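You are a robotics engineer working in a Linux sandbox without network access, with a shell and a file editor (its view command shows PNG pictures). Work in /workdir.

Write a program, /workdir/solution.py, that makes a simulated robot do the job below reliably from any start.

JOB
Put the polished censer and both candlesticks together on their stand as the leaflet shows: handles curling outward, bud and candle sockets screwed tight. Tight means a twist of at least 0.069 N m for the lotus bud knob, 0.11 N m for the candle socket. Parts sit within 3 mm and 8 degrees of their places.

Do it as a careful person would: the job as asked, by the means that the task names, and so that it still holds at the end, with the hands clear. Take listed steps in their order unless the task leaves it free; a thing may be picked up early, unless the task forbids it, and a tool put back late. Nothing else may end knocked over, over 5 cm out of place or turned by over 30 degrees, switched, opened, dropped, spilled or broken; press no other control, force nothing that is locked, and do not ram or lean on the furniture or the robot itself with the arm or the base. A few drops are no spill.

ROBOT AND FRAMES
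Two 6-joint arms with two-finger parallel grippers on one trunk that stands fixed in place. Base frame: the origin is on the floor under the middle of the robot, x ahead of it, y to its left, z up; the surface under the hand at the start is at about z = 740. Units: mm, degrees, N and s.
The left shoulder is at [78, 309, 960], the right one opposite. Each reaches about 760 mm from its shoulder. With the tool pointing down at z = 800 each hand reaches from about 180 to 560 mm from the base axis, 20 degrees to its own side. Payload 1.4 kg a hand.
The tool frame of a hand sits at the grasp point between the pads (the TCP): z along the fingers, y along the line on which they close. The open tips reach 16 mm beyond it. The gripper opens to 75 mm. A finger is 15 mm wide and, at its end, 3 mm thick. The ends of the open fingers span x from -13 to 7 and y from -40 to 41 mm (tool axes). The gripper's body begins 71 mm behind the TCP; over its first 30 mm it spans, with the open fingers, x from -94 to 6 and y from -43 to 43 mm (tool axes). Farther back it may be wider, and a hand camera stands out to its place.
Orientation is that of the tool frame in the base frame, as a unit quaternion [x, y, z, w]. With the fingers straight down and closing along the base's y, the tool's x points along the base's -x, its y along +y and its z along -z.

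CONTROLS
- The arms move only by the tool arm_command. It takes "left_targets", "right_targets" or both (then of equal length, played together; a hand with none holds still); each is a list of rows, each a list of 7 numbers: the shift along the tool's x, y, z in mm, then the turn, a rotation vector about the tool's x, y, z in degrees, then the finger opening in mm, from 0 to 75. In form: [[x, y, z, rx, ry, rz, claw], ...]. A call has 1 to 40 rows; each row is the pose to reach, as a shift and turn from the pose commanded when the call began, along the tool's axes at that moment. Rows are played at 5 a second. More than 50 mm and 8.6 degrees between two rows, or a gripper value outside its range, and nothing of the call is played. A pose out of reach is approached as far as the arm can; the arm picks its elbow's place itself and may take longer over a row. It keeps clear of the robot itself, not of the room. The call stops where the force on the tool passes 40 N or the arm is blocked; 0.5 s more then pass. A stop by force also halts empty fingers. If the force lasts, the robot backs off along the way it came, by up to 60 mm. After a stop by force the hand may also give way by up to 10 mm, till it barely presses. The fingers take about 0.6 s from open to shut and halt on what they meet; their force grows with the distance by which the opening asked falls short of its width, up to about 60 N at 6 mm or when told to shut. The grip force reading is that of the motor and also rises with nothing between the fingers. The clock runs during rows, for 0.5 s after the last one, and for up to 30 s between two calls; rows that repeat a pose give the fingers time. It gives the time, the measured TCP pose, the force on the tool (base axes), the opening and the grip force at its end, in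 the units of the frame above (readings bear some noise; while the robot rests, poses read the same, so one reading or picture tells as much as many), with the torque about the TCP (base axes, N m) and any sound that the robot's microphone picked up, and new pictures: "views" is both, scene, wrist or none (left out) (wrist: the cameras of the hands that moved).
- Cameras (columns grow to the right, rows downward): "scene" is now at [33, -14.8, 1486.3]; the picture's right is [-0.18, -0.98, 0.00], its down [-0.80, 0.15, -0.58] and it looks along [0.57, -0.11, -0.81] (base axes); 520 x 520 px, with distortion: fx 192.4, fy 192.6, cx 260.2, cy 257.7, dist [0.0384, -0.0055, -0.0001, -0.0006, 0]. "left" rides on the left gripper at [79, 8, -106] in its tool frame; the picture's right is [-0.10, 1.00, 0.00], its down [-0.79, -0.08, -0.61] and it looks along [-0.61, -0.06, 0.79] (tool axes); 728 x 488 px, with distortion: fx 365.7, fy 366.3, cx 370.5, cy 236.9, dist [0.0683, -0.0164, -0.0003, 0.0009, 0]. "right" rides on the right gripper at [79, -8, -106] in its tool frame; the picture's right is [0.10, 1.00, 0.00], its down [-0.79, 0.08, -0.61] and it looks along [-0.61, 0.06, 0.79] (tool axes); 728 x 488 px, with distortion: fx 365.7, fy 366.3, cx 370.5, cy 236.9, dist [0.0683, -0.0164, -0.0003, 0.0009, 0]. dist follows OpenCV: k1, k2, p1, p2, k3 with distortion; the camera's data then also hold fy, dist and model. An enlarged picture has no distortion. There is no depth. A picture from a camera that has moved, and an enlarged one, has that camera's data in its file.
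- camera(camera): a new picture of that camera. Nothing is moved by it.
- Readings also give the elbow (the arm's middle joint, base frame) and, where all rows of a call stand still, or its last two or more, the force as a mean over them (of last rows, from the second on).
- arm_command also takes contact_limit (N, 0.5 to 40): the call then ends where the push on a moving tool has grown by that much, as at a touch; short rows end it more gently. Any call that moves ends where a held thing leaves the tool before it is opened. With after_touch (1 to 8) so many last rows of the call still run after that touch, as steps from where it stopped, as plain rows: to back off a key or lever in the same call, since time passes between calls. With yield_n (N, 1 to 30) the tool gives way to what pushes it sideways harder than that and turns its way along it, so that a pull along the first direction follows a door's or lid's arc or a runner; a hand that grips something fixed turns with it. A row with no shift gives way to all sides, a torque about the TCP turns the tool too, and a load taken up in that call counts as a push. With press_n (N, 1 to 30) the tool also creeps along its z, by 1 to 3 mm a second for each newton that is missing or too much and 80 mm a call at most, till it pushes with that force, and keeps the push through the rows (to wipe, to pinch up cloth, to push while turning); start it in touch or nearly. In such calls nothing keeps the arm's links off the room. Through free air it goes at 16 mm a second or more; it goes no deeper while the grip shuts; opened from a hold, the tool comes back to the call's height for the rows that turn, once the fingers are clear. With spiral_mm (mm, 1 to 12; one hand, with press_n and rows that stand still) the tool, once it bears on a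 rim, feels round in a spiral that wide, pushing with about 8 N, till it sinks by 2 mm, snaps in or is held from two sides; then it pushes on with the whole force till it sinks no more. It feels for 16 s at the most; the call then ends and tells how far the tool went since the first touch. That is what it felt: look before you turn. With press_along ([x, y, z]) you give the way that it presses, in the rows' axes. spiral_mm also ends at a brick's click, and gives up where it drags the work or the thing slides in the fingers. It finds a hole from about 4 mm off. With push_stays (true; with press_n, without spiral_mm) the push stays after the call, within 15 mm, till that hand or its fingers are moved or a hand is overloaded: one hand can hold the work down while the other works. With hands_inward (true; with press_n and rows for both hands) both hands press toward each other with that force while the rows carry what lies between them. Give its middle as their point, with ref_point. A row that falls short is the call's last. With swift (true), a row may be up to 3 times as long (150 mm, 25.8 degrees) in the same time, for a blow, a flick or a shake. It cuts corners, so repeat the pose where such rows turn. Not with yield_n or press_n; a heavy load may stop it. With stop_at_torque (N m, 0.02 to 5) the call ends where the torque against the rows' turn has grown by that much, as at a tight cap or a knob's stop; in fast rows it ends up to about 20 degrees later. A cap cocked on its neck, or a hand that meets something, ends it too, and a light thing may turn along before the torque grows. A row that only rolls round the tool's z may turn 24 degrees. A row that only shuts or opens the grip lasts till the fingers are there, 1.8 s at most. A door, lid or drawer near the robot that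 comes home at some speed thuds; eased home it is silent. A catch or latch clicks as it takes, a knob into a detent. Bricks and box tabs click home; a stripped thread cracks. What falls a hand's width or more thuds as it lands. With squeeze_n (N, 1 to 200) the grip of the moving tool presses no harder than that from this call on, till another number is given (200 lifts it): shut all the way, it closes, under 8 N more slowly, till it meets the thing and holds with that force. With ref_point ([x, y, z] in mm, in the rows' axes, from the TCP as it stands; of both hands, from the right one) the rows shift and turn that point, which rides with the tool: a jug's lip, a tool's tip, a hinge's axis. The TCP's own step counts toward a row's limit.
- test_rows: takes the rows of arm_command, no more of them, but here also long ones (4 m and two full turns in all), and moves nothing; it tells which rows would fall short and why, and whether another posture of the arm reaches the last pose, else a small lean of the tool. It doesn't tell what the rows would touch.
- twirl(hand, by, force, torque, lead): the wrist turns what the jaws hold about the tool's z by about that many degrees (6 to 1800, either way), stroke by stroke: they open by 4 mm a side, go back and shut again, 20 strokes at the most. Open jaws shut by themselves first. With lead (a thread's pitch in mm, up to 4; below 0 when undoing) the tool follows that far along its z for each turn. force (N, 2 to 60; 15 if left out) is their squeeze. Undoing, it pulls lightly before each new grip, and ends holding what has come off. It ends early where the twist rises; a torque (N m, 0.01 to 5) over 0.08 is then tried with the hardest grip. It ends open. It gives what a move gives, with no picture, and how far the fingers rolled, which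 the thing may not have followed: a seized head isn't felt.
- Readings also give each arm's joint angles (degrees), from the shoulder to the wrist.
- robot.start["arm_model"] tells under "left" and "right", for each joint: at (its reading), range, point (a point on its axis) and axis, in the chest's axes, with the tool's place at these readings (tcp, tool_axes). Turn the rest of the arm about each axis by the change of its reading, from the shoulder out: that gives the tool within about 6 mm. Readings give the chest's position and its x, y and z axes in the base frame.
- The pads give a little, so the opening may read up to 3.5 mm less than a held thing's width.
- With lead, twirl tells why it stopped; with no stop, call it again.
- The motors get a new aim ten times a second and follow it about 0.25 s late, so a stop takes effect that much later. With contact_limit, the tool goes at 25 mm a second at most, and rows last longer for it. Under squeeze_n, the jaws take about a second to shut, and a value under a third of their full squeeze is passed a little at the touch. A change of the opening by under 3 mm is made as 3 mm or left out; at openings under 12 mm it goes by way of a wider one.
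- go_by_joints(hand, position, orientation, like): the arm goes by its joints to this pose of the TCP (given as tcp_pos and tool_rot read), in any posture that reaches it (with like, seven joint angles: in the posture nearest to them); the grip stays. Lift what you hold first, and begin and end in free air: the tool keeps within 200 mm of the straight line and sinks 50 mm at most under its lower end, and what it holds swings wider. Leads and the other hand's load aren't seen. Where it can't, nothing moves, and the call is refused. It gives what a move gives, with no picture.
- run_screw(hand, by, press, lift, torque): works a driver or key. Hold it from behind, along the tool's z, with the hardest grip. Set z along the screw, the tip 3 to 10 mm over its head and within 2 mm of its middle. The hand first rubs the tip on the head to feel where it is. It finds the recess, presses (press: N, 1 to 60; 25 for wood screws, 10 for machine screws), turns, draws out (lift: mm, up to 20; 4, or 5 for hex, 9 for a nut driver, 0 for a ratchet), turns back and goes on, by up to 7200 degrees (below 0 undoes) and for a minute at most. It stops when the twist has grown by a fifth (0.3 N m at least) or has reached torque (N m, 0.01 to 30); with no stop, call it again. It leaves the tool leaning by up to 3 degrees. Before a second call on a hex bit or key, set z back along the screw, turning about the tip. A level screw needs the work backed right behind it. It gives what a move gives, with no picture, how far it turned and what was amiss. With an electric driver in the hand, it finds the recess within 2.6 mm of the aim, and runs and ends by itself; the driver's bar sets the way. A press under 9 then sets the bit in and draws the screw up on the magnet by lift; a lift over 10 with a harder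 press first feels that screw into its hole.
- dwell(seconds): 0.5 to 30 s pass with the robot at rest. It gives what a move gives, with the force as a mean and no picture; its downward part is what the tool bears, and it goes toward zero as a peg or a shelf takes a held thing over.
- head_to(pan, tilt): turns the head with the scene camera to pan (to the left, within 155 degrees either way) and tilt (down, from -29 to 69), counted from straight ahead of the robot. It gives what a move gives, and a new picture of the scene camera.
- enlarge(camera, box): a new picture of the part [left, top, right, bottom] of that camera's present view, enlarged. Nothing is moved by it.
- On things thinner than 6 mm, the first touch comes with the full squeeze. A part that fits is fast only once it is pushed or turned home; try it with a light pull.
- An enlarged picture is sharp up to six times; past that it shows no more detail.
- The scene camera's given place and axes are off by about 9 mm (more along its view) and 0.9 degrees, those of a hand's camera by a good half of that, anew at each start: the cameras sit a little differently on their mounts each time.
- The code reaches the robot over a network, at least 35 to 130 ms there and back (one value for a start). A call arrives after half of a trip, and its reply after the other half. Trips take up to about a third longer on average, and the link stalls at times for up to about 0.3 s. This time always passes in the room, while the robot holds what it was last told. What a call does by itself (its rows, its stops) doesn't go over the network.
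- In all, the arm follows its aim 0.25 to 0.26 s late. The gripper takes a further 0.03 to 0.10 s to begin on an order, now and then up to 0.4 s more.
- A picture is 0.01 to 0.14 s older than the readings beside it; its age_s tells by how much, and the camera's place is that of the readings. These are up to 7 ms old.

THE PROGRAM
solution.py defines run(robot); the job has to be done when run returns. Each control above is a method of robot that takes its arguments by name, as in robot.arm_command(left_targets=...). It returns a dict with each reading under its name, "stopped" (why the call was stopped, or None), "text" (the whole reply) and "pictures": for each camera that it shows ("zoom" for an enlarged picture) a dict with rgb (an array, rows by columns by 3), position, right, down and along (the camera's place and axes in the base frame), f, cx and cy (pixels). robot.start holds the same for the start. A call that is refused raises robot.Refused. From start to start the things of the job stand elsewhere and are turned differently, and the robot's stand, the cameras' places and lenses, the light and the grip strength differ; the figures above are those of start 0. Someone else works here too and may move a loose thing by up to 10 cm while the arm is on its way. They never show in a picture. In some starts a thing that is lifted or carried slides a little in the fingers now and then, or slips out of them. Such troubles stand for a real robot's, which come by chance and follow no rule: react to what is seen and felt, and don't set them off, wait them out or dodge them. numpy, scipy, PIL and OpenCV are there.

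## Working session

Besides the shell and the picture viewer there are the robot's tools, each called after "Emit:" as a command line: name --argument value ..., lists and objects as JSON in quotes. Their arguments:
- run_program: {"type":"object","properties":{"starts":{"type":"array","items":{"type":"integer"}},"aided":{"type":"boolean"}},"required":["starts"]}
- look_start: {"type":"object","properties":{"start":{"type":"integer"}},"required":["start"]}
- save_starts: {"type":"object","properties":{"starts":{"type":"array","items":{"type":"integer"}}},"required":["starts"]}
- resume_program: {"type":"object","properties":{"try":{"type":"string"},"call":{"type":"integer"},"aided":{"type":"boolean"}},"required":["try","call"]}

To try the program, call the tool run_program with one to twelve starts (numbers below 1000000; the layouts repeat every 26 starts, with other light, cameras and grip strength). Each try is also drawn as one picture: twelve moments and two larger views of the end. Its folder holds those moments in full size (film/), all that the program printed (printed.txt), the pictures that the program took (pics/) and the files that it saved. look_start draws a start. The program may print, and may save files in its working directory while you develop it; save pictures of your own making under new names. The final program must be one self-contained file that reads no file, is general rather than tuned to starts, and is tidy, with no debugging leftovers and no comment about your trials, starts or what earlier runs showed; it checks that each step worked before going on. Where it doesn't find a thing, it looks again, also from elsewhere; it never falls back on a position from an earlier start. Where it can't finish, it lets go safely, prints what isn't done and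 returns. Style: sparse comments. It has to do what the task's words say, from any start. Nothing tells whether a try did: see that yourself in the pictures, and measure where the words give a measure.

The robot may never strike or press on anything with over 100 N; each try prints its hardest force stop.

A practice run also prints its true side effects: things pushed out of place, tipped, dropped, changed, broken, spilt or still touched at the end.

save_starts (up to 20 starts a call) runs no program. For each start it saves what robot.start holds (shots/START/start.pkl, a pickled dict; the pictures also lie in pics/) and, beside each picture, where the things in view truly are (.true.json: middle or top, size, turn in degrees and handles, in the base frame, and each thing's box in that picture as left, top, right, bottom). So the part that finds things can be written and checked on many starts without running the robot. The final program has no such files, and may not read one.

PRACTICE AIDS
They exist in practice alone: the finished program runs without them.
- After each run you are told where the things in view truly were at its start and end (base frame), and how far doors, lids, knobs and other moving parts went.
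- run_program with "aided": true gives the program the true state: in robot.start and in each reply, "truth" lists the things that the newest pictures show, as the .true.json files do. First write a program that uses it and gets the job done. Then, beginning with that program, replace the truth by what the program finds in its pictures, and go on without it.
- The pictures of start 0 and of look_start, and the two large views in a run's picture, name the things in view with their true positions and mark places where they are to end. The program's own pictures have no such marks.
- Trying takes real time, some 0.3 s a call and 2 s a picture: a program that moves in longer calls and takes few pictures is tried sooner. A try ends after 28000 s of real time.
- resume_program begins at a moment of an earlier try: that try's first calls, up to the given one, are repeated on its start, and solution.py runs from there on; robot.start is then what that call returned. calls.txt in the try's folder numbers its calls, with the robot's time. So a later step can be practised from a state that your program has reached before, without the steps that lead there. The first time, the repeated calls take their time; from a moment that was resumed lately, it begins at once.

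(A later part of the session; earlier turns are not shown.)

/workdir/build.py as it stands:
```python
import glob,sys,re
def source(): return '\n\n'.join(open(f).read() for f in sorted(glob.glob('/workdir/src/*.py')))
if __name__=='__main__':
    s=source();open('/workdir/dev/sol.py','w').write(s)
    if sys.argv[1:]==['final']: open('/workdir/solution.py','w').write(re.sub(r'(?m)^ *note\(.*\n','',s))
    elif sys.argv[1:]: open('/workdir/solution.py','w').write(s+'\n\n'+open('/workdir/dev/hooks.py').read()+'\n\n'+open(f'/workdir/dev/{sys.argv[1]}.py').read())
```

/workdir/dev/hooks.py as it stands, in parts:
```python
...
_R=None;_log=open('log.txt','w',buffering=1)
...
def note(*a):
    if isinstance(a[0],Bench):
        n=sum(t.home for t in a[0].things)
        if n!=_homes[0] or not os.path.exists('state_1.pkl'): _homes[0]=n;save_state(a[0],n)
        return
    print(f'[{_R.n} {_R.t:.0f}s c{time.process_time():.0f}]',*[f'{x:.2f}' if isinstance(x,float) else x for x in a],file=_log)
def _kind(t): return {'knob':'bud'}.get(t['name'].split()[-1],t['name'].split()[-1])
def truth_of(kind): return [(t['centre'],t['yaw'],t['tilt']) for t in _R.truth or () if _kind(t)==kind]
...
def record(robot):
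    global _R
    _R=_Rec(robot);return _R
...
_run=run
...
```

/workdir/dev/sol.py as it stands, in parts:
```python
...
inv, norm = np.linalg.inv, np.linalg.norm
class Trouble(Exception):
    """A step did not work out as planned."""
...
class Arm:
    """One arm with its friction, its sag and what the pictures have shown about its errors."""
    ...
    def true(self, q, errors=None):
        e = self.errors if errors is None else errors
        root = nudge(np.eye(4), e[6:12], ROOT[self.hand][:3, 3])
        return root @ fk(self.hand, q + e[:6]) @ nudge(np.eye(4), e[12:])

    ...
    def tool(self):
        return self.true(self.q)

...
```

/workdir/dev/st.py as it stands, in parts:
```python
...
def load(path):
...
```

```bash
cd /workdir && cat dev/x1.py dev/x5.py; grep -n "TROUBLE\|TEXT" runs/037_start1[14]/log.txt runs/03[3-6]*/log.txt | cut -c1-230 | head -40; python - <<'EOF'
import pickle
s=pickle.load(open('/workdir/shots/1/start.pkl','rb'));print(s.keys());print(s['left_tcp_pos'])
EOF
```

```text
def run(robot):
    robot=record(robot)
    import glob
    best=None
    for f in glob.glob('/workdir/runs/*/state_*.pkl'):
        if f<'/workdir/runs/036': continue
        d=pickle.load(open(f,'rb'));a=Arm(robot,'left');b=Arm(robot,'right');e=norm(d['arms'][0]['q']-a.q)+norm(d['arms'][1]['q']-b.q)
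        if best is None or e<best[0]: best=e,f
    B=load_state(robot,best[1]);note(best)
    assemble(B)
runs/037_start11/log.txt:98:[161 199s c62] TROUBLE no bud is within reach [([522.0, 0.0, 750.0], 161.0, 90)]
runs/037_start11/log.txt:104:[174 238s c101] TROUBLE no bud is within reach [([522.0, 0.0, 750.0], 161.0, 90)]
runs/037_start11/log.txt:110:[185 272s c141] TROUBLE no bud is within reach [([522.0, 0.0, 750.0], 161.0, 90)]
runs/037_start11/log.txt:116:[196 305s c181] TROUBLE no bud is within reach [([522.0, 0.0, 750.0], 161.0, 90)]
runs/037_start11/log.txt:122:[207 338s c221] TROUBLE no bud is within reach [([522.0, 0.0, 750.0], 161.0, 90)]
runs/037_start11/log.txt:128:[218 371s c261] TROUBLE no bud is within reach [([522.0, 0.0, 750.0], 161.0, 90)]
runs/037_start11/log.txt:134:[229 404s c301] TROUBLE no bud is within reach [([522.0, 0.0, 750.0], 161.0, 90)]
runs/037_start11/log.txt:140:[240 437s c340] TROUBLE no bud is within reach [([522.0, 0.0, 750.0], 161.0, 90)]
runs/037_start14/log.txt:46:[103 138s c18] TROUBLE the right arm stopped in row 7 (right hand): the held thing left the tool; the commanded pose is now the measured one [([330.0, -258.0, 772.0], 53.0, 62)]
runs/037_start14/log.txt:52:[123 157s c20] TROUBLE the bowl is not where it was [([330.0, -258.0, 772.0], 53.0, 62)]
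runs/037_start14/log.txt:58:[139 171s c22] TROUBLE the bowl is not where it was [([330.0, -258.0, 772.0], 53.0, 62)]
runs/037_start14/log.txt:64:[155 185s c24] TROUBLE the bowl is not where it was [([330.0, -258.0, 772.0], 53.0, 62)]
runs/037_start14/log.txt:70:[171 199s c26] TROUBLE the bowl is not where it was [([330.0, -258.0, 772.0], 53.0, 62)]
runs/037_start14/log.txt:76:[187 213s c28] TROUBLE the bowl is not where it was [([330.0, -258.0, 772.0], 53.0, 62)]
runs/037_start14/log.txt:82:[203 226s c30] TROUBLE the bowl is not where it was [([330.0, -258.0, 772.0], 53.0, 62)]
runs/037_start14/log.txt:88:[219 240s c32] TROUBLE the bowl is not where it was [([330.0, -258.0, 772.0], 53.0, 62)]
runs/033_start11/log.txt:137:[270 398s] TROUBLE the bud has left the fingers
runs/033_start11/log.txt:146:[297 425s] TROUBLE the right arm stopped: stopped in row 10 (right hand): the held thing left the tool; the commanded pose is now the measured one
runs/033_start11/log.txt:183:[413 648s] TROUBLE the bud is not where it was
runs/033_start11/log.txt:185:[423 656s] TROUBLE no bud is within reach
runs/033_start11/log.txt:187:[432 659s] TROUBLE no bud is within reach
runs/033_start11/log.txt:189:[441 662s] TROUBLE no bud is within reach
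runs/033_start12/log.txt:203:[434 759s] TROUBLE the handle cannot be put there as it is held
runs/033_start12/log.txt:207:[452 776s] TROUBLE no handle is within reach
runs/033_start12/log.txt:209:[461 779s] TROUBLE no handle is within reach
runs/033_start12/log.txt:211:[470 783s] TROUBLE no handle is within reach
runs/033_start12/log.txt:213:[479 786s] TROUBLE no handle is within reach
runs/033_start12/log.txt:215:[488 790s] TROUBLE no handle is within reach
runs/033_start14/log.txt:117:[237 312s] TROUBLE the bud is not where it was
runs/033_start14/log.txt:121:[249 328s] TROUBLE the bud is not where it was
runs/033_start14/log.txt:125:[261 342s] TROUBLE the bud is not where it was
runs/033_start14/log.txt:131:[285 370s] TROUBLE the bud is not where it was
runs/033_start14/log.txt:136:[299 387s] TROUBLE the bud is not where it was
runs/033_start14/log.txt:141:[313 404s] TROUBLE the bud is not where it was
runs/033_start9/log.txt:129:[250 386s] TROUBLE the bud is not where it was
runs/033_start9/log.txt:131:[260 394s] TROUBLE no bud is within reach
runs/033_start9/log.txt:133:[269 398s] TROUBLE no bud is within reach
runs/033_start9/log.txt:135:[278 402s] TROUBLE no bud is within reach
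runs/033_start9/log.txt:137:[287 406s] TROUBLE no bud is within reach
runs/033_start9/log.txt:139:[296 409s] TROUBLE no bud is within reach
dict_keys(['stopped', 'text', 'time', 'left_tcp_pos', 'left_tool_rot', 'left_force', 'left_torque', 'left_finger_gap', 'left_grasp_force', 'left_joint angles', 'left_elbow', 'right_tcp_pos', 'right_tool_rot', 'right_force', 'right_torque', 'right_finger_gap', 'right_grasp_force', 'right_joint angles', 'right_elbow', 'chest position', 'chest axes', 'head pan, tilt', 'pictures', 'arm_model'])
[334.5, 211.5, 961.0]
```

```bash
cd /workdir && cat > dev/x7.py <<'EOF'
import json,glob
PLAN=json.load(open('/workdir/dev/chaos.json'))
_chaos={}
_play3=Arm.play
def _play4(self,aims,*a,**k):
    t=self.held
    if t and t.kind in _chaos and sys._getframe(2).f_code.co_name=='swing':
        aims=np.array(aims);n=max(1,int(len(aims)*_chaos.pop(t.kind)))
        _play3(self,aims[:n]);self.opening=min(self.gap+6,75)
        _play3(self,aims[n:n+3]);self.opening=0
        _play3(self,[self.aim]*4)
        _R.enlarge(camera='scene',box=[60,60,460,460])
        note('CHAOS',t.kind,self.tool[:3,3],self.gap,truth_of(t.kind))
        raise Trouble('chaos')
    return _play3(self,aims,*a,**k)
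Arm.play=_play4
def run(robot):
    robot=record(robot)
    def tcp(s): return np.r_[s['left_tcp_pos'],s['right_tcp_pos']]
    st=[t for t in robot.truth if _kind(t)=='stand'][0]['centre']
    def stand_of(s):
        for f in glob.glob(f'/workdir/shots/{s}/pics/*scene*.true.json'):
            d=json.load(open(f));d=d if isinstance(d,list) else d.get('things',d)
            return [t for t in d if _kind(t)=='stand'][0]['centre']
    s=min(range(16),key=lambda s:norm(np.subtract(stand_of(s),st)))
    if norm(np.subtract(stand_of(s),st))<3: _chaos.update(PLAN.get(str(s),{}))
    note('layout',s,_chaos)
    _run(robot)
EOF
cat > dev/chaos.json <<'EOF'
{"1": {"bowl": 0.1, "lid": 0.1, "bud": 0.1}, "4": {"handle": 0.1, "socket": 0.1}, "6": {"foot": 0.1, "stem": 0.1, "dish": 0.1}, "8": {"plinth": 0.4, "lid": 0.4, "handle": 0.4, "stem":0.4}}
EOF
python build.py x7 && ls shots/1/pics shots/15/pics
```

```text
shots/1/pics:
000_left.json
000_left.png
000_left.true.json
000_right.json
000_right.png
000_right.true.json
000_scene.json
000_scene.png
000_scene.true.json

shots/15/pics:
000_left.json
000_left.png
000_left.true.json
000_right.json
000_right.png
000_right.true.json
000_scene.json
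000_scene.png
000_scene.true.json
```

Emit:
run_program --starts '[1,4,6,8]' --aided true

```text
start 1: the program ran to its end; ended at 1722 s after 1257 calls; force stops 1, the hardest at 40 N; side effects: none; picture: runs/040_start1/film.png
truly, at the start (base frame, mm): altar stand middle [442.0, 82.0, 752.0], turned -89.0 degrees; censer plinth middle [330.0, 86.0, 751.0], turned 14.0 degrees; censer bowl middle [598.0, -42.0, 774.0], turned 132.0 degrees; censer lid middle [346.0, -145.0, 758.0], turned -21.0 degrees; censer handle middle [522.0, 394.0, 779.0], turned -20.0 degrees; candlestick foot middle [367.0, 298.0, 794.0], turned 90.0 degrees; candlestick stem middle [351.0, 428.0, 767.0], turned 118.0 degrees; wax dish middle [308.0, 181.0, 746.0], turned 47.0 degrees; censer handle middle [503.0, 341.0, 779.0], turned -20.0 degrees; candlestick foot middle [453.0, -202.0, 794.0], turned 131.0 degrees; candlestick stem middle [563.0, -366.0, 767.0], turned 150.0 degrees; wax dish middle [367.0, -392.0, 746.0], turned 54.0 degrees; lotus bud knob middle [641.0, 85.0, 750.0], turned 169.0 degrees; candle socket middle [463.0, 548.0, 751.0], turned 160.0 degrees; candle socket middle [531.0, -253.0, 751.0], turned 113.0 degrees; handle block middle [503.0, 371.0, 751.0], turned -110.0 degrees
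truly, at the end (base frame, mm): altar stand middle [442.0, 82.0, 752.0], turned -89.0 degrees; censer plinth middle [442.0, 82.0, 769.0], turned 91.0 degrees; censer bowl middle [442.0, 82.0, 807.0], turned 89.0 degrees; censer lid middle [442.0, 83.0, 854.0], turned 143.0 degrees; censer handle middle [441.0, 28.0, 843.0], turned -90.0 degrees; candlestick foot middle [367.0, 298.0, 794.0], turned 90.0 degrees; candlestick stem middle [351.0, 428.0, 767.0], turned 118.0 degrees; wax dish middle [308.0, 181.0, 746.0], turned 47.0 degrees; censer handle middle [417.0, 386.0, 747.0], turned -1.0 degrees; candlestick foot middle [453.0, -202.0, 794.0], turned 131.0 degrees; candlestick stem middle [563.0, -366.0, 767.0], turned 150.0 degrees; wax dish middle [367.0, -392.0, 746.0], turned 54.0 degrees; lotus bud knob middle [442.0, 83.0, 879.0], turned -67.0 degrees; candle socket middle [463.0, 548.0, 751.0], turned 160.0 degrees; candle socket middle [531.0, -253.0, 751.0], turned 113.0 degrees; handle block middle [503.0, 371.0, 751.0], turned -110.0 degrees
chaos
chaos
chaos
the handle does not go in
the stem is not where it was
a handle cannot be found
the handle is not where it was
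a handle cannot be found
a handle cannot be found
a handle cannot be found
the handle is not where it was
a handle cannot be found
Not in place: handle, foot, stem, dish, socket

start 4: the program ran to its end; ended at 1152 s after 865 calls; force stops 0; side effects: none; picture: runs/040_start4/film.png
truly, at the start (base frame, mm): altar stand middle [409.0, -18.0, 752.0], turned -85.0 degrees; censer plinth middle [554.0, 59.0, 751.0], turned 103.0 degrees; censer bowl middle [372.0, -338.0, 774.0], turned -150.0 degrees; censer lid middle [288.0, -206.0, 758.0], turned 157.0 degrees; censer handle middle [458.0, 314.0, 779.0], turned -9.0 degrees; candlestick foot middle [294.0, 109.0, 794.0], turned -144.0 degrees; candlestick stem middle [348.0, 268.0, 767.0], turned 9.0 degrees; wax dish middle [321.0, 438.0, 746.0], turned -137.0 degrees; censer handle middle [449.0, 258.0, 779.0], turned -9.0 degrees; candlestick foot middle [597.0, -324.0, 794.0], turned -175.0 degrees; candlestick stem middle [326.0, -486.0, 767.0], turned 161.0 degrees; wax dish middle [580.0, -154.0, 746.0], turned -119.0 degrees; lotus bud knob middle [373.0, -209.0, 750.0], turned 148.0 degrees; candle socket middle [331.0, 206.0, 751.0], turned -51.0 degrees; candle socket middle [492.0, -338.0, 751.0], turned -161.0 degrees; handle block middle [444.0, 287.0, 751.0], turned -99.0 degrees
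truly, at the end (base frame, mm): altar stand middle [409.0, -18.0, 752.0], turned -85.0 degrees; censer plinth middle [409.0, -18.0, 769.0], turned 94.0 degrees; censer bowl middle [408.0, -18.0, 807.0], turned -87.0 degrees; censer lid middle [408.0, -18.0, 854.0], turned -56.0 degrees; censer handle middle [495.0, 410.0, 747.0], turned -2.0 degrees; candlestick foot middle [294.0, 109.0, 794.0], turned -144.0 degrees; candlestick stem middle [348.0, 268.0, 767.0], turned 9.0 degrees; wax dish middle [321.0, 438.0, 746.0], turned -137.0 degrees; censer handle middle [411.0, -71.0, 843.0], turned -88.0 degrees; candlestick foot middle [597.0, -324.0, 794.0], turned -175.0 degrees; candlestick stem middle [326.0, -486.0, 767.0], turned 161.0 degrees; wax dish middle [580.0, -154.0, 746.0], turned -119.0 degrees; lotus bud knob middle [408.0, -18.0, 879.0], turned 24.0 degrees; candle socket middle [331.0, 206.0, 751.0], turned -51.0 degrees; candle socket middle [492.0, -338.0, 751.0], turned -161.0 degrees; handle block middle [444.0, 287.0, 751.0], turned -98.0 degrees
chaos
the left arm cannot reach that far
the handle is not where it was
the handle is not where it was
the handle is not where it was
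the handle is not where it was
the handle is not where it was
the handle is not where it was
a handle cannot be found
the handle is not where it was
Not in place: handle, foot, stem, dish, socket

start 6: the program ran to its end; ended at 827 s after 605 calls; force stops 0; side effects: none; picture: runs/040_start6/film.png
truly, at the start (base frame, mm): altar stand middle [434.0, 163.0, 752.0], turned -90.0 degrees; censer plinth middle [490.0, 428.0, 751.0], turned -29.0 degrees; censer bowl middle [601.0, 164.0, 774.0], turned -172.0 degrees; censer lid middle [301.0, 122.0, 758.0], turned 79.0 degrees; censer handle middle [616.0, 551.0, 779.0], turned 19.0 degrees; candlestick foot middle [349.0, 425.0, 794.0], turned 124.0 degrees; candlestick stem middle [346.0, 271.0, 767.0], turned 120.0 degrees; wax dish middle [474.0, 545.0, 746.0], turned -34.0 degrees; candlestick foot middle [553.0, -227.0, 794.0], turned 110.0 degrees; candlestick stem middle [635.0, -13.0, 767.0], turned 170.0 degrees; wax dish middle [374.0, -130.0, 746.0], turned -154.0 degrees; lotus bud knob middle [291.0, 207.0, 750.0], turned 120.0 degrees; candle socket middle [377.0, 516.0, 751.0], turned 71.0 degrees; candle socket middle [458.0, -86.0, 751.0], turned -154.0 degrees; handle block middle [616.0, 521.0, 751.0], turned -71.0 degrees
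truly, at the end (base frame, mm): altar stand middle [434.0, 163.0, 752.0], turned -90.0 degrees; censer plinth middle [434.0, 163.0, 769.0], turned -91.0 degrees; censer bowl middle [434.0, 163.0, 807.0], turned -91.0 degrees; censer lid middle [434.0, 164.0, 854.0], turned -110.0 degrees; censer handle middle [435.0, 217.0, 843.0], turned 88.0 degrees; candlestick foot middle [349.0, 425.0, 794.0], turned 124.0 degrees; candlestick stem middle [346.0, 271.0, 767.0], turned 120.0 degrees; wax dish middle [474.0, 545.0, 746.0], turned -34.0 degrees; censer handle middle [432.0, 110.0, 843.0], turned -91.0 degrees; candlestick foot middle [553.0, -227.0, 794.0], turned 110.0 degrees; candlestick stem middle [635.0, -13.0, 767.0], turned 170.0 degrees; wax dish middle [374.0, -130.0, 746.0], turned -154.0 degrees; lotus bud knob middle [434.0, 164.0, 879.0], turned -49.0 degrees; candle socket middle [377.0, 516.0, 751.0], turned 71.0 degrees; candle socket middle [458.0, -86.0, 751.0], turned -154.0 degrees
the left arm stopped in row 6 (left hand): the held thing left the tool; the commanded pose is now the measured one
no handle is within reach
no handle is within reach
no handle is within reach
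no handle is within reach
no handle is within reach
no handle is within reach
no handle is within reach
no handle is within reach
Not in place: handle, foot, stem, dish, socket

start 8: the program ran to its end; ended at 1168 s after 810 calls; force stops 0; side effects: none; picture: runs/040_start8/film.png
truly, at the start (base frame, mm): altar stand middle [426.0, 5.0, 752.0], turned -90.0 degrees; censer plinth middle [309.0, 147.0, 751.0], turned 145.0 degrees; censer bowl middle [442.0, -467.0, 774.0], turned -1.0 degrees; censer lid middle [375.0, 253.0, 758.0], turned 54.0 degrees; censer handle middle [481.0, 435.0, 779.0], turned 8.0 degrees; candlestick foot middle [494.0, 257.0, 794.0], turned -154.0 degrees; candlestick stem middle [610.0, 299.0, 767.0], turned 81.0 degrees; wax dish middle [538.0, 79.0, 746.0], turned 176.0 degrees; censer handle middle [489.0, 379.0, 779.0], turned 8.0 degrees; candlestick foot middle [580.0, -130.0, 794.0], turned 125.0 degrees; candlestick stem middle [443.0, -205.0, 767.0], turned 152.0 degrees; wax dish middle [470.0, -318.0, 746.0], turned 76.0 degrees; lotus bud knob middle [318.0, -61.0, 750.0], turned -164.0 degrees; candle socket middle [312.0, 405.0, 751.0], turned -156.0 degrees; candle socket middle [293.0, -146.0, 751.0], turned -155.0 degrees; handle block middle [475.0, 405.0, 751.0], turned -82.0 degrees
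truly, at the end (base frame, mm): altar stand middle [426.0, 5.0, 752.0], turned -90.0 degrees; censer plinth middle [426.0, 5.0, 769.0], turned 90.0 degrees; censer bowl middle [426.0, 5.0, 807.0], turned 90.0 degrees; censer lid middle [425.0, -1.0, 854.0], turned -3.0 degrees; censer handle middle [426.0, 59.0, 843.0], turned 90.0 degrees; candlestick foot middle [494.0, 257.0, 794.0], turned -154.0 degrees; candlestick stem middle [610.0, 299.0, 767.0], turned 81.0 degrees; wax dish middle [538.0, 79.0, 746.0], turned 176.0 degrees; censer handle middle [536.0, 312.0, 747.0], turned -8.0 degrees; candlestick foot middle [580.0, -130.0, 794.0], turned 125.0 degrees; candlestick stem middle [443.0, -205.0, 767.0], turned 152.0 degrees; wax dish middle [470.0, -318.0, 746.0], turned 76.0 degrees; lotus bud knob middle [423.0, -25.0, 852.0], turned 166.0 degrees; candle socket middle [312.0, 405.0, 751.0], turned -156.0 degrees; candle socket middle [293.0, -146.0, 751.0], turned -155.0 degrees; handle block middle [474.0, 405.0, 751.0], turned -81.0 degrees
chaos
the plinth is not between the fingers
chaos
chaos
solution.py:1390: RuntimeWarning: invalid value encountered in scalar subtract
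  for a, g in zip(*np.nonzero(take < best.cost - onward.min(initial=np.inf))):
no handle is within reach
the bud has come off its thread
the bud is not where it was
the bud is not where it was
the bud is not where it was
the bud is not where it was
the bud is not where it was
the bud is not where it was
Not in place: bud, handle, foot, stem, dish, socket
```

```bash
cd /workdir; for s in 6 8; do echo "=== $s"; grep -v "look \|fits\|regrip\|inspect\|over \|twist " runs/040_start$s/log.txt | cut -c1-210 | head -120; done
```

```text
=== 6
[0 0s c1] layout 6 {'foot': 0.1, 'stem': 0.1, 'dish': 0.1}
[15 11s c6] survey gone [] new ['leaf', 'bloc', 'stan', 'hand', 'hand', 'bowl', 'stem', 'foot', 'plin', 'dish', 'sock', 'dish', 'sock', 'stem', 'foot', 'lid', 'bud'] missing []
[43 58s c12] bring plinth left 0.23 [488.23 426.27 750.95] False
[56 80s c13] picked plinth [-0.73  0.68 -1.64  0.08  0.79 -0.17] 65.50 66
[58 81s c13] held plinth  gap 65.5 err(tool axes) [ 0.6  0.3 -0.9] tilt 1 0
[61 86s c13] held plinth  gap 65.5 err(tool axes) [ 1.  -0.1  0.4] tilt 0 1
[63 88s c13] held plinth  gap 65.5 err(tool axes) [ 0.1 -0.2  0.1] tilt 0 1
[70 96s c14] held plinth  gap 65.5 err(tool axes) [ 0.7  0.2 -1.5] tilt 1 1
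[79 106s c14] held plinth  gap 65.5 err(tool axes) [ 0.2  0.8 -0.6] tilt 1 1
[81 109s c14] entry [-1.66  1.76 -3.64  0.01  1.02  0.22]
[82 109s c14] held plinth  gap 65.5 err(tool axes) [ 1.3  1.2 -1.9] tilt 1 1
[82 109s c14] entry [-2.01  2.1  -2.62  0.3   1.17  0.49]
[85 114s c14] seated [-1.7   1.3   0.74  0.58  0.71  0.16]
[89 118s c14] DONE plinth 0.71 0.74 [([434.0, 163.0, 769.0], -90.0, 0)]
[89 118s c14] STATE 2
[89 118s c15] bring bowl left 2.70 [598.6  160.35 774.4 ] False
[98 129s c15] picked bowl [ 0.97  0.39  1.59 -0.24  0.03 -0.  ] 53.30 54
[100 131s c16] held bowl  gap 53.3 err(tool axes) [-0.3  1.8 -0.9] tilt 1 0
[103 137s c16] held bowl  gap 53.3 err(tool axes) [ 0.2 -0.1 -0. ] tilt 1 1
[105 139s c16] held bowl  gap 53.3 err(tool axes) [-0.1 -0.   0.6] tilt 0 1
[109 143s c17] held bowl  gap 53.3 err(tool axes) [0.4 0.1 0.1] tilt 1 2
[110 145s c17] entry [-1.89  0.61 -4.12  0.55  1.02 -0.28]
[111 145s c17] held bowl  gap 53.3 err(tool axes) [0.4 0.3 0.3] tilt 1 1
[111 145s c17] entry [-1.09  0.43 -3.9   0.5   1.07 -0.29]
[114 150s c17] seated [-1.19  0.43 -0.33  0.15  0.29 -0.07]
[118 154s c17] DONE bowl 0.62 0.36 [([434.0, 164.0, 807.0], -89.0, 0)]
[118 154s c17] STATE 3
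[118 154s c18] bring lid left 0.02 [297.   119.65 758.3 ] False
[128 170s c19] picked lid [0.25 0.23 0.85 0.33 0.55 0.18] 54.60 56
[130 171s c19] held lid  gap 54.6 err(tool axes) [ 1.2 -1.6  0.2] tilt 0 0
[133 176s c19] held lid  gap 54.6 err(tool axes) [-0.2  0.5  0.5] tilt 1 0
[135 178s c20] held lid  gap 54.6 err(tool axes) [0.2 0.9 0.4] tilt 0 0
[139 182s c20] held lid  gap 54.6 err(tool axes) [-0.3  0.4  0.4] tilt 1 0
[144 189s c20] entry [-1.27  0.37 -4.66  0.68  1.03 -0.59]
[145 189s c20] held lid  gap 54.6 err(tool axes) [-0.5  0.3  0.6] tilt 1 1
[145 189s c20] entry [-0.74  0.52 -4.17  0.57  1.05 -0.48]
[148 194s c20] seated [-0.24  0.04  0.19  0.06  0.27 -0.34]
[152 199s c21] DONE lid 0.66 0.43 [([433.0, 164.0, 854.0], 96.0, 0)]
[152 199s c21] STATE 4
[152 199s c24] bring bud left 15.91 [287.93 204.89 750.85] True
[164 218s c25] picked bud [-0.09  0.06  0.04 -0.33 -0.09  0.02] 19.70 21.00
[166 220s c25] held bud  gap 19.7 err(tool axes) [ 0.9 -0.2  0.4] tilt 89 90
[173 232s c26] set down [-3.21  1.09  0.32  0.66  0.83 -0.15] 6 9.72 [300. 120. 740.]
[176 237s c26] STATE 4
[176 237s c26] bring bud left 0.10 [295.64 122.18 755.8 ] False
[186 250s c27] picked bud [-0.4  -0.09 -0.17  0.36  0.31 -0.02] 19.50 21.00
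[188 252s c27] held bud  gap 19.5 err(tool axes) [ 1.6 -1.4 -0.9] tilt 1 0
[189 254s c27] TROUBLE the left arm stopped in row 6 (left hand): the held thing left the tool; the commanded pose is now the measured one [([300.0, 128.0, 755.0], 144.0, 0)]
[206 268s c28] survey gone [] new ['bud'] missing []
[206 268s c28] STATE 4
[206 268s c29] bring bud left 0.48 [297.   125.91 755.8 ] False
[218 288s c30] picked bud [-0.35  1.16 -0.55  0.43  0.74 -0.23] 19.50 21.00
[220 289s c30] held bud  gap 19.5 err(tool axes) [ 2.7 -1.1 -0.7] tilt 0 0
[223 294s c30] held bud  gap 19.5 err(tool axes) [-1.3  0.6  0.5] tilt 0 2
[225 297s c31] held bud  gap 19.5 err(tool axes) [-0.2  0.7  1.1] tilt 0 2
[238 312s c31] held bud  gap 19.5 err(tool axes) [-1.6  0.1  1.3] tilt 1 1
[241 316s c31] entry [ 0.65 -0.12 -5.25  0.42  0.75 -0.15]
[242 316s c32] held bud  gap 19.5 err(tool axes) [-1.  -0.1  1.4] tilt 1 1
[242 316s c32] entry [ 1.02 -0.28 -5.01  0.36  0.53 -0.12]
[322 513s c33] DONE bud 0.49 0.54 [([434.0, 164.0, 879.0], -50.0, 0)]
[322 513s c33] STATE 5
[322 513s c33] bring handle left 9.48 [632.88 495.75 778.58] True
[332 530s c34] picked handle [ 0.27  0.21  0.35 -0.17 -0.51  3.57] 5.50 6
[334 532s c34] held handle  gap 5.5 err(tool axes) [-1.2 -0.2  0.4] tilt 1 0
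[337 539s c34] held handle  gap 5.5 err(tool axes) [-0.6 -0.3  1.2] tilt 1 1
[339 542s c35] held handle  gap 5.5 err(tool axes) [-0.6 -0.6  1.9] tilt 0 1
[346 550s c35] held handle  gap 5.5 err(tool axes) [-0.2 -1.2  0.3] tilt 1 1
[349 553s c36] held handle  gap 5.5 err(tool axes) [-0.6 -0.6  1.2] tilt 1 1
[351 556s c36] entry [ 0.23 -0.24 -0.99  0.14  0.69 -0.17]
[352 556s c36] held handle  gap 5.5 err(tool axes) [-0.2 -0.2  0.4] tilt 0 1
[352 556s c36] entry [ 0.33 -0.26 -0.63  0.43  0.45  0.14]
[356 560s c36] held handle  gap 5.5 err(tool axes) [-0.5 -0.5  0.5] tilt 0 1
[360 565s c37] held handle  gap 5.5 err(tool axes) [ 0.4 -0.8  0.5] tilt 0 1
[374 582s c37] held handle  gap 5.5 err(tool axes) [-0.6 -1.   0.8] tilt 0 1
[377 586s c38] entry [-1.75 -0.15 -5.19 -0.03  1.63 -0.51]
[378 586s c38] held handle  gap 5.5 err(tool axes) [-0.  -0.6  0.9] tilt 1 1
[378 586s c38] entry [-0.78 -0.34 -5.2   0.19  1.34 -0.7 ]
[381 591s c38] seated [-0.38 -0.31 -0.55 -0.03  0.04 -0.05]
[385 596s c38] DONE handle 0.56 0.05 [([616.0, 551.0, 779.0], 19.0, 0), ([435.0, 198.0, 843.0], -92.0, 0)]
[385 596s c38] STATE 5
[385 596s c39] bring handle left 1.63 [430.62 192.77 842.62] False
[396 610s c40] picked handle [ 0.26  0.35 -0.21  0.33  0.57 -0.62] 5.50 6
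[398 612s c40] held handle  gap 5.5 err(tool axes) [-0.3  0.1  0.3] tilt 1 1
[401 617s c41] held handle  gap 5.5 err(tool axes) [-1.2 -0.3  1.7] tilt 0 1
[403 620s c41] held handle  gap 5.5 err(tool axes) [-0.9  0.1  0.9] tilt 1 1
[415 634s c42] held handle  gap 5.5 err(tool axes) [-1.3  0.2  0.9] tilt 1 1
[423 644s c42] entry [-0.94  0.19 -5.72  0.5   0.94 -0.35]
[424 644s c42] held handle  gap 5.5 err(tool axes) [-0.9  0.4  1.2] tilt 1 0
[424 644s c42] entry [-0.73 -0.21 -5.75  0.6   0.85 -0.44]
[427 649s c42] seated [-0.37 -0.33 -1.29  0.2   0.13 -0.12]
[431 654s c43] DONE handle 0.67 0.94 [([616.0, 551.0, 779.0], 19.0, 0), ([432.0, 110.0, 843.0], -91.0, 0)]
[431 654s c43] STATE 6
[431 654s c43] bring handle left 10.17 [615.1  547.7  779.01] True
[442 672s c43] picked handle [ 0.4  -0.52 -0.61 -0.26  0.35  3.59] 5.20 6
[444 674s c43] held handle  gap 5.2 err(tool axes) [-0.1 -0.2 -1.5] tilt 1 3
[447 681s c44] held handle  gap 5.2 err(tool axes) [ 0.2 -0.8 -0.1] tilt 0 3
[449 684s c44] held handle  gap 5.2 err(tool axes) [-0.1 -0.6  0. ] tilt 1 3
[461 698s c45] held handle  gap 5.2 err(tool axes) [ 0.6 -0.8 -0.1] tilt 1 3
[469 708s c45] entry [-1.68 -1.51 -4.36 -0.24  1.02  0.1 ]
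[470 708s c45] held handle  gap 5.2 err(tool axes) [ 0.2 -0.4  0.4] tilt 1 2
[470 708s c45] entry [-0.82 -1.22 -4.01 -0.59  0.89  0.22]
[473 713s c45] seated [-0.53 -1.02  0.37 -0.55  0.26  0.14]
[477 718s c46] DONE handle 0.50 0.05 [([435.0, 198.0, 843.0], -92.0, 0), ([432.0, 110.0, 843.0], -91.0, 0)]
[477 718s c46] STATE 6
[477 718s c46] TROUBLE no handle is within reach [([435.0, 198.0, 843.0], -92.0, 0), ([432.0, 110.0, 843.0], -91.0, 0)]
[490 729s c48] survey gone [] new [] missing []
[490 729s c48] STATE 6
[490 729s c48] TROUBLE no handle is within reach [([435.0, 198.0, 843.0], -92.0, 0), ([432.0, 110.0, 843.0], -91.0, 0)]
[501 734s c49] survey gone [] new [] missing []
[501 734s c49] STATE 6
[501 734s c49] bring handle left 20.16 [431.76 194.24 842.94] True
[510 752s c51] picked handle [ 0.5  -0.87  1.42  0.32  0.61  2.28] 5.50 6
[512 754s c51] held handle  gap 5.5 err(tool axes) [-0.1  0.4  0.3] tilt 1 0
[515 763s c52] held handle  gap 5.5 err(tool axes) [ 0.1  1.2 -0.3] tilt 1 1
[517 766s c52] held handle  gap 5.5 err(tool axes) [-0.5  0.7  0.4] tilt 0 1
[527 777s c53] held handle  gap 5.5 err(tool axes) [-0.3  1.2 -0.4] tilt 1 1
[529 781s c53] entry [-1.31  0.24 -6.03  0.54  1.28 -0.23]
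[530 781s c53] held handle  gap 5.5 err(tool axes) [ 0.6  0.7 -0.7] tilt 1 1
[530 781s c53] entry [-0.62  0.05 -5.96  0.49  1.12 -0.01]
[533 785s c53] seated [-0.43  0.46  0.09  0.33  0.23 -0.17]
=== 8
[0 0s c1] layout 8 {'plinth': 0.4, 'lid': 0.4, 'handle': 0.4, 'stem': 0.4}
[15 12s c7] survey gone [] new ['leaf', 'bloc', 'stan', 'hand', 'hand', 'stem', 'foot', 'dish', 'bowl', 'foot', 'dish', 'stem', 'lid', 'plin', 'bud', 'sock', 'sock'] missing []
[43 60s c13] bring plinth right 0.44 [312.18 147.93 750.99] False
[55 76s c13] picked plinth [ 0.23  1.53  1.01 -0.19 -0.08 -0.24] 65.30 66
[57 77s c14] held plinth  gap 65.3 err(tool axes) [ 0.4  0.8 -1.6] tilt 1 0
[61 82s c14] CHAOS plinth [393.02  63.06 831.82] 0.00 [([338.0, 110.0, 751.0], 107.0, 0)]
[61 82s c14] TROUBLE chaos [([338.0, 110.0, 751.0], 107.0, 0)]
[78 98s c15] survey gone [] new ['plin'] missing []
[78 98s c15] STATE 1
[78 98s c16] bring plinth right 0.46 [342.26 110.22 751.01] False
[90 119s c17] picked plinth [-0.77 -1.31 -3.69 -1.    0.27 -0.19] 71.20 66
[90 119s c17] TROUBLE the plinth is not between the fingers [([339.0, 109.0, 751.0], 107.0, 0)]
[106 134s c18] survey gone [] new ['plin'] missing []
[106 134s c19] bring plinth right 0.82 [342.68 108.17 751.01] False
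[116 153s c20] picked plinth [ 1.47 -1.08 -0.62 -0.48  0.49 -0.19] 65.70 66
[118 154s c20] held plinth  gap 65.7 err(tool axes) [ 0.6 -1.5 -0. ] tilt 1 1
[121 158s c21] held plinth  gap 65.5 err(tool axes) [-0.8 -1.   1. ] tilt 0 1
[123 160s c21] held plinth  gap 65.5 err(tool axes) [-1.3 -0.6  0.3] tilt 0 1
[130 168s c21] held plinth  gap 65.5 err(tool axes) [-0.2 -0.3  0.3] tilt 1 0
[137 177s c21] entry [-0.18 -1.13 -6.97 -0.76  0.77 -0.17]
[138 177s c21] held plinth  gap 65.5 err(tool axes) [-0.8  0.3  0.2] tilt 1 1
[138 177s c21] entry [-0.8  -0.25 -5.57 -0.77  1.08 -0.08]
[141 181s c21] seated [-0.29 -0.14 -0.54 -0.18  0.18  0.05]
[145 185s c22] DONE plinth 0.66 0.75 [([426.0, 4.0, 769.0], 90.0, 0)]
[145 185s c22] STATE 2
[145 185s c22] bring bowl right 0.10 [ 447.29 -468.33  774.4 ] False
[155 199s c23] picked bowl [ 0.5   0.94  1.7   0.2   0.49 -0.02] 53.30 54
[157 200s c23] held bowl  gap 53.3 err(tool axes) None tilt 1 1
[160 206s c23] held bowl  gap 53.3 err(tool axes) [-0.3 -0.2  0.8] tilt 0 0
[162 208s c23] held bowl  gap 53.3 err(tool axes) [-1.3  0.3 -1.2] tilt 2 1
[166 212s c24] held bowl  gap 53.3 err(tool axes) [-1.1 -0.7 -0.1] tilt 2 1
[168 216s c24] entry [ 0.1  -0.6  -5.52  0.17 -0.11 -0.03]
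[169 216s c24] held bowl  gap 53.3 err(tool axes) [-0.8  0.   0.2] tilt 0 0
[169 216s c24] entry [-0.85 -0.19 -4.9   0.03  0.1  -0.35]
[172 220s c24] seated [ 0.56 -0.21 -0.07  0.09 -0.15 -0.01]
[176 224s c25] DONE bowl 0.60 0.41 [([426.0, 4.0, 807.0], 91.0, 0)]
[176 224s c25] STATE 3
[176 224s c25] bring lid left 0.05 [379.68 254.32 758.16] False
[188 245s c26] picked lid [ 0.03 -0.33 -0.38  0.11  0.48  0.08] 54.20 56
[190 247s c26] held lid  gap 54.2 err(tool axes) [ 1.1 -1.1 -0.4] tilt 1 0
[194 252s c27] CHAOS lid [422.25 162.2  878.51] 0.00 [([368.0, 233.0, 758.0], 52.0, 0)]
[194 252s c27] TROUBLE chaos [([368.0, 233.0, 758.0], 52.0, 0)]
[211 266s c28] survey gone [] new ['lid'] missing []
[211 266s c28] bring lid left 0.38 [371.94 233.19 758.3 ] False
[228 290s c29] picked lid [ 0.29 -0.85 -0.2  -0.44  0.49 -0.16] 54.80 56
[230 291s c30] held lid  gap 54.8 err(tool axes) [ 1.8 -0.6 -1.4] tilt 1 0
[233 296s c30] held lid  gap 54.8 err(tool axes) [ 0.9 -0.6 -0.2] tilt 1 1
[235 299s c31] held lid  gap 54.8 err(tool axes) [ 0.2 -0.1  0.3] tilt 1 1
[242 307s c31] held lid  gap 54.8 err(tool axes) [ 1.1 -0.1 -0.7] tilt 1 0
[246 311s c32] held lid  gap 54.8 err(tool axes) [ 1.1  0.  -0.6] tilt 1 0
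[247 313s c32] entry [-1.41  0.13 -4.66  0.35  1.37 -0.64]
[248 313s c32] held lid  gap 54.8 err(tool axes) [ 0.7 -0.3  0.7] tilt 0 1
[248 313s c32] entry [-0.87  0.13 -4.18  0.35  1.35 -0.72]
[251 317s c32] seated [-0.62 -0.24 -0.18  0.01  0.33  0.11]
[255 323s c33] DONE lid 0.66 0.41 [([425.0, 5.0, 854.0], 25.0, 0)]
[255 323s c33] STATE 4
[255 323s c37] bring bud right 17.04 [322.87 -63.06 750.69] True
[268 349s c38] picked bud [-1.45 -0.45 -1.85 -0.68  0.63  0.53] 19.90 21.00
[270 350s c38] held bud  gap 19.9 err(tool axes) [0.5 0.2 0.8] tilt 91 90
[275 360s c38] set down [-1.35 -3.09 -1.29 -0.85  0.61  0.06] 3 17.18 [300.   14.2 750.7]
[278 364s c43] bring bud left 11.77 [298.57  26.81 750.7 ] True
[291 392s c43] picked bud [ 0.11 -0.65  0.85 -0.22  0.14 -0.01] 19.50 21.00
[293 393s c44] held bud  gap 19.5 err(tool axes) [-1.3 -1.6  0.3] tilt 90 90
[298 403s c44] set down [-1.94  3.42 -1.38  0.7   0.48  0.05] 1 9.31 [300.  90. 740.]
[301 408s c45] bring bud left 0.16 [297.95  92.96 755.8 ] False
[310 420s c45] picked bud [ 0.4  -0.38  0.64  0.29  0.24 -0.16] 19.50 21.00
[312 422s c46] held bud  gap 19.5 err(tool axes) [ 0.2 -1.5 -0.1] tilt 0 0
[315 427s c46] held bud  gap 19.5 err(tool axes) [ 0.6 -0.6 -0.1] tilt 0 0
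[317 429s c47] held bud  gap 19.5 err(tool axes) [-0.7 -0.7  0.3] tilt 0 0
[329 443s c47] held bud  gap 19.5 err(tool axes) [ 0.1  0.6 -0.5] tilt 1 1
[336 452s c47] entry [-0.46 -0.08 -1.58 -0.38  0.33 -0.45]
[337 452s c48] held bud  gap 19.5 err(tool axes) [-0.3  0.6  0.2] tilt 0 0
[337 452s c48] entry [ 0.15 -0.42 -0.72 -0.47  0.41 -0.71]
[341 456s c48] held bud  gap 19.5 err(tool axes) [-0.3 -0.9  0.2] tilt 0 0
[351 468s c48] held bud  gap 19.5 err(tool axes) [-0.3 -0.1  0.4] tilt 0 0
[355 473s c49] entry [-0.42  0.12 -1.32 -0.01  1.02  0.28]
[356 473s c49] held bud  gap 19.5 err(tool axes) [-0.6  0.1  0.2] tilt 1 1
[356 473s c49] entry [ 0.05 -0.61 -0.63 -0.15  0.94  0.2 ]
[360 478s c49] held bud  gap 19.5 err(tool axes) [-0.6  0.4  0. ] tilt 1 1
[371 491s c50] held bud  gap 19.5 err(tool axes) [-0.3  0.4 -0.8] tilt 1 1
[375 495s c50] held bud  gap 19.5 err(tool axes) [ 0.4 -0.   0.1] tilt 0 0
[383 505s c50] entry [ 1.07 -0.52 -1.11 -0.02  0.4   0.07]
[384 505s c51] held bud  gap 19.5 err(tool axes) [-0.8 -0.1  0.3] tilt 1 1
[384 505s c51] entry [ 1.17 -0.78 -0.66 -0.1   0.24 -0.11]
[388 509s c51] held bud  gap 19.5 err(tool axes) [-0.1  0.4 -0.4] tilt 1 1
[397 519s c52] held bud  gap 19.5 err(tool axes) [0.2 0.4 0.1] tilt 1 1
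[406 531s c52] entry [-1.4   1.22 -1.8   0.39  0.85  0.15]
[407 531s c52] held bud  gap 19.5 err(tool axes) [-0.4  0.4  0.5] tilt 1 1
[407 531s c52] entry [-0.8   0.96 -0.99  0.2   0.67 -0.02]
[411 535s c52] held bud  gap 19.5 err(tool axes) [-0.6 -0.4  0.1] tilt 1 1
[415 539s c53] held bud  gap 19.5 err(tool axes) [-0.4 -0.4 -0.6] tilt 0 1
[421 547s c53] entry [ 1.76 -2.14 -1.26  0.05  0.58  0.31]
[422 547s c53] held bud  gap 19.5 err(tool axes) [-0.6 -0.1  0.2] tilt 1 1
[422 547s c53] entry [ 1.95 -2.47 -0.65 -0.05  0.73  0.15]
[426 552s c54] held bud  gap 19.5 err(tool axes) [ 0.7 -0.1 -0.1] tilt 1 1
[430 556s c54] held bud  gap 19.5 err(tool axes) [-0.5  0.3  0.2] tilt 1 1
[434 562s c54] entry [-2.79  2.08 -2.74  0.11  0.66  0.05]
[435 562s c55] held bud  gap 19.5 err(tool axes) [-0.4 -0.4  0.6] tilt 1 1
[435 562s c55] entry [-2.6   1.96 -2.19  0.02  0.6  -0.23]
[526 766s c57] survey gone [] new [] missing []
[526 766s c57] DONE bud 0.16 0.21 [([426.0, 5.0, 879.0], 48.0, 0)]
[526 766s c57] STATE 5
[526 766s c57] bring handle left 7.55 [493.5  381.54 778.12] True
[536 781s c58] picked handle [-0.75 -0.64 -0.93  0.28  0.08 -0.28] 5.50 6
[538 783s c58] held handle SLID gap 5.7 err(tool axes) [-0.2 -0.2  0.6] tilt 1 2
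[540 788s c58] TEXT heard: thud
[542 789s c58] CHAOS handle [485.76 255.59 926.02] 0.00 [([481.0, 435.0, 779.0], 8.0, 0), ([536.0, 312.0, 747.0], -8.0, 69)]
[542 789s c58] TROUBLE chaos [([481.0, 435.0, 779.0], 8.0, 0), ([536.0, 312.0, 747.0], -8.0, 69)]
[559 803s c60] survey gone [] new [] missing ['handle']
[580 837s c66] bring handle left 7.76 [483.62 436.21 778.58] True
[590 851s c67] picked handle [-1.03  0.1  -0.29  0.17  0.58  1.73] 5.20 6
[592 853s c67] held handle SLID gap 5.2 err(tool axes) [ 0.6 -0.2 -1.3] tilt 1 1
[595 858s c67] held handle  gap 5.2 err(tool axes) [-1.1  0.2 -0.2] tilt 1 0
[597 860s c67] held handle  gap 5.2 err(tool axes) [-1.2  0.3  0.3] tilt 1 1
[603 866s c67] held handle  gap 5.2 err(tool axes) [-0.7 -0.2 -0.7] tilt 1 0
[605 870s c67] entry [-0.85 -1.12 -5.55  0.18  0.82 -0.63]
[606 870s c68] held handle  gap 5.2 err(tool axes) [-0.9 -0.1 -0.5] tilt 1 1
[606 870s c68] entry [-0.54  0.21 -5.55  0.38  1.26 -0.45]
[609 874s c68] seated [-0.75 -0.59  0.62 -0.07  0.63 -0.15]
[613 879s c68] DONE handle 0.66 0.95 [([469.0, 442.0, 779.0], 98.0, 0), ([536.0, 312.0, 747.0], -8.0, 69)]
```

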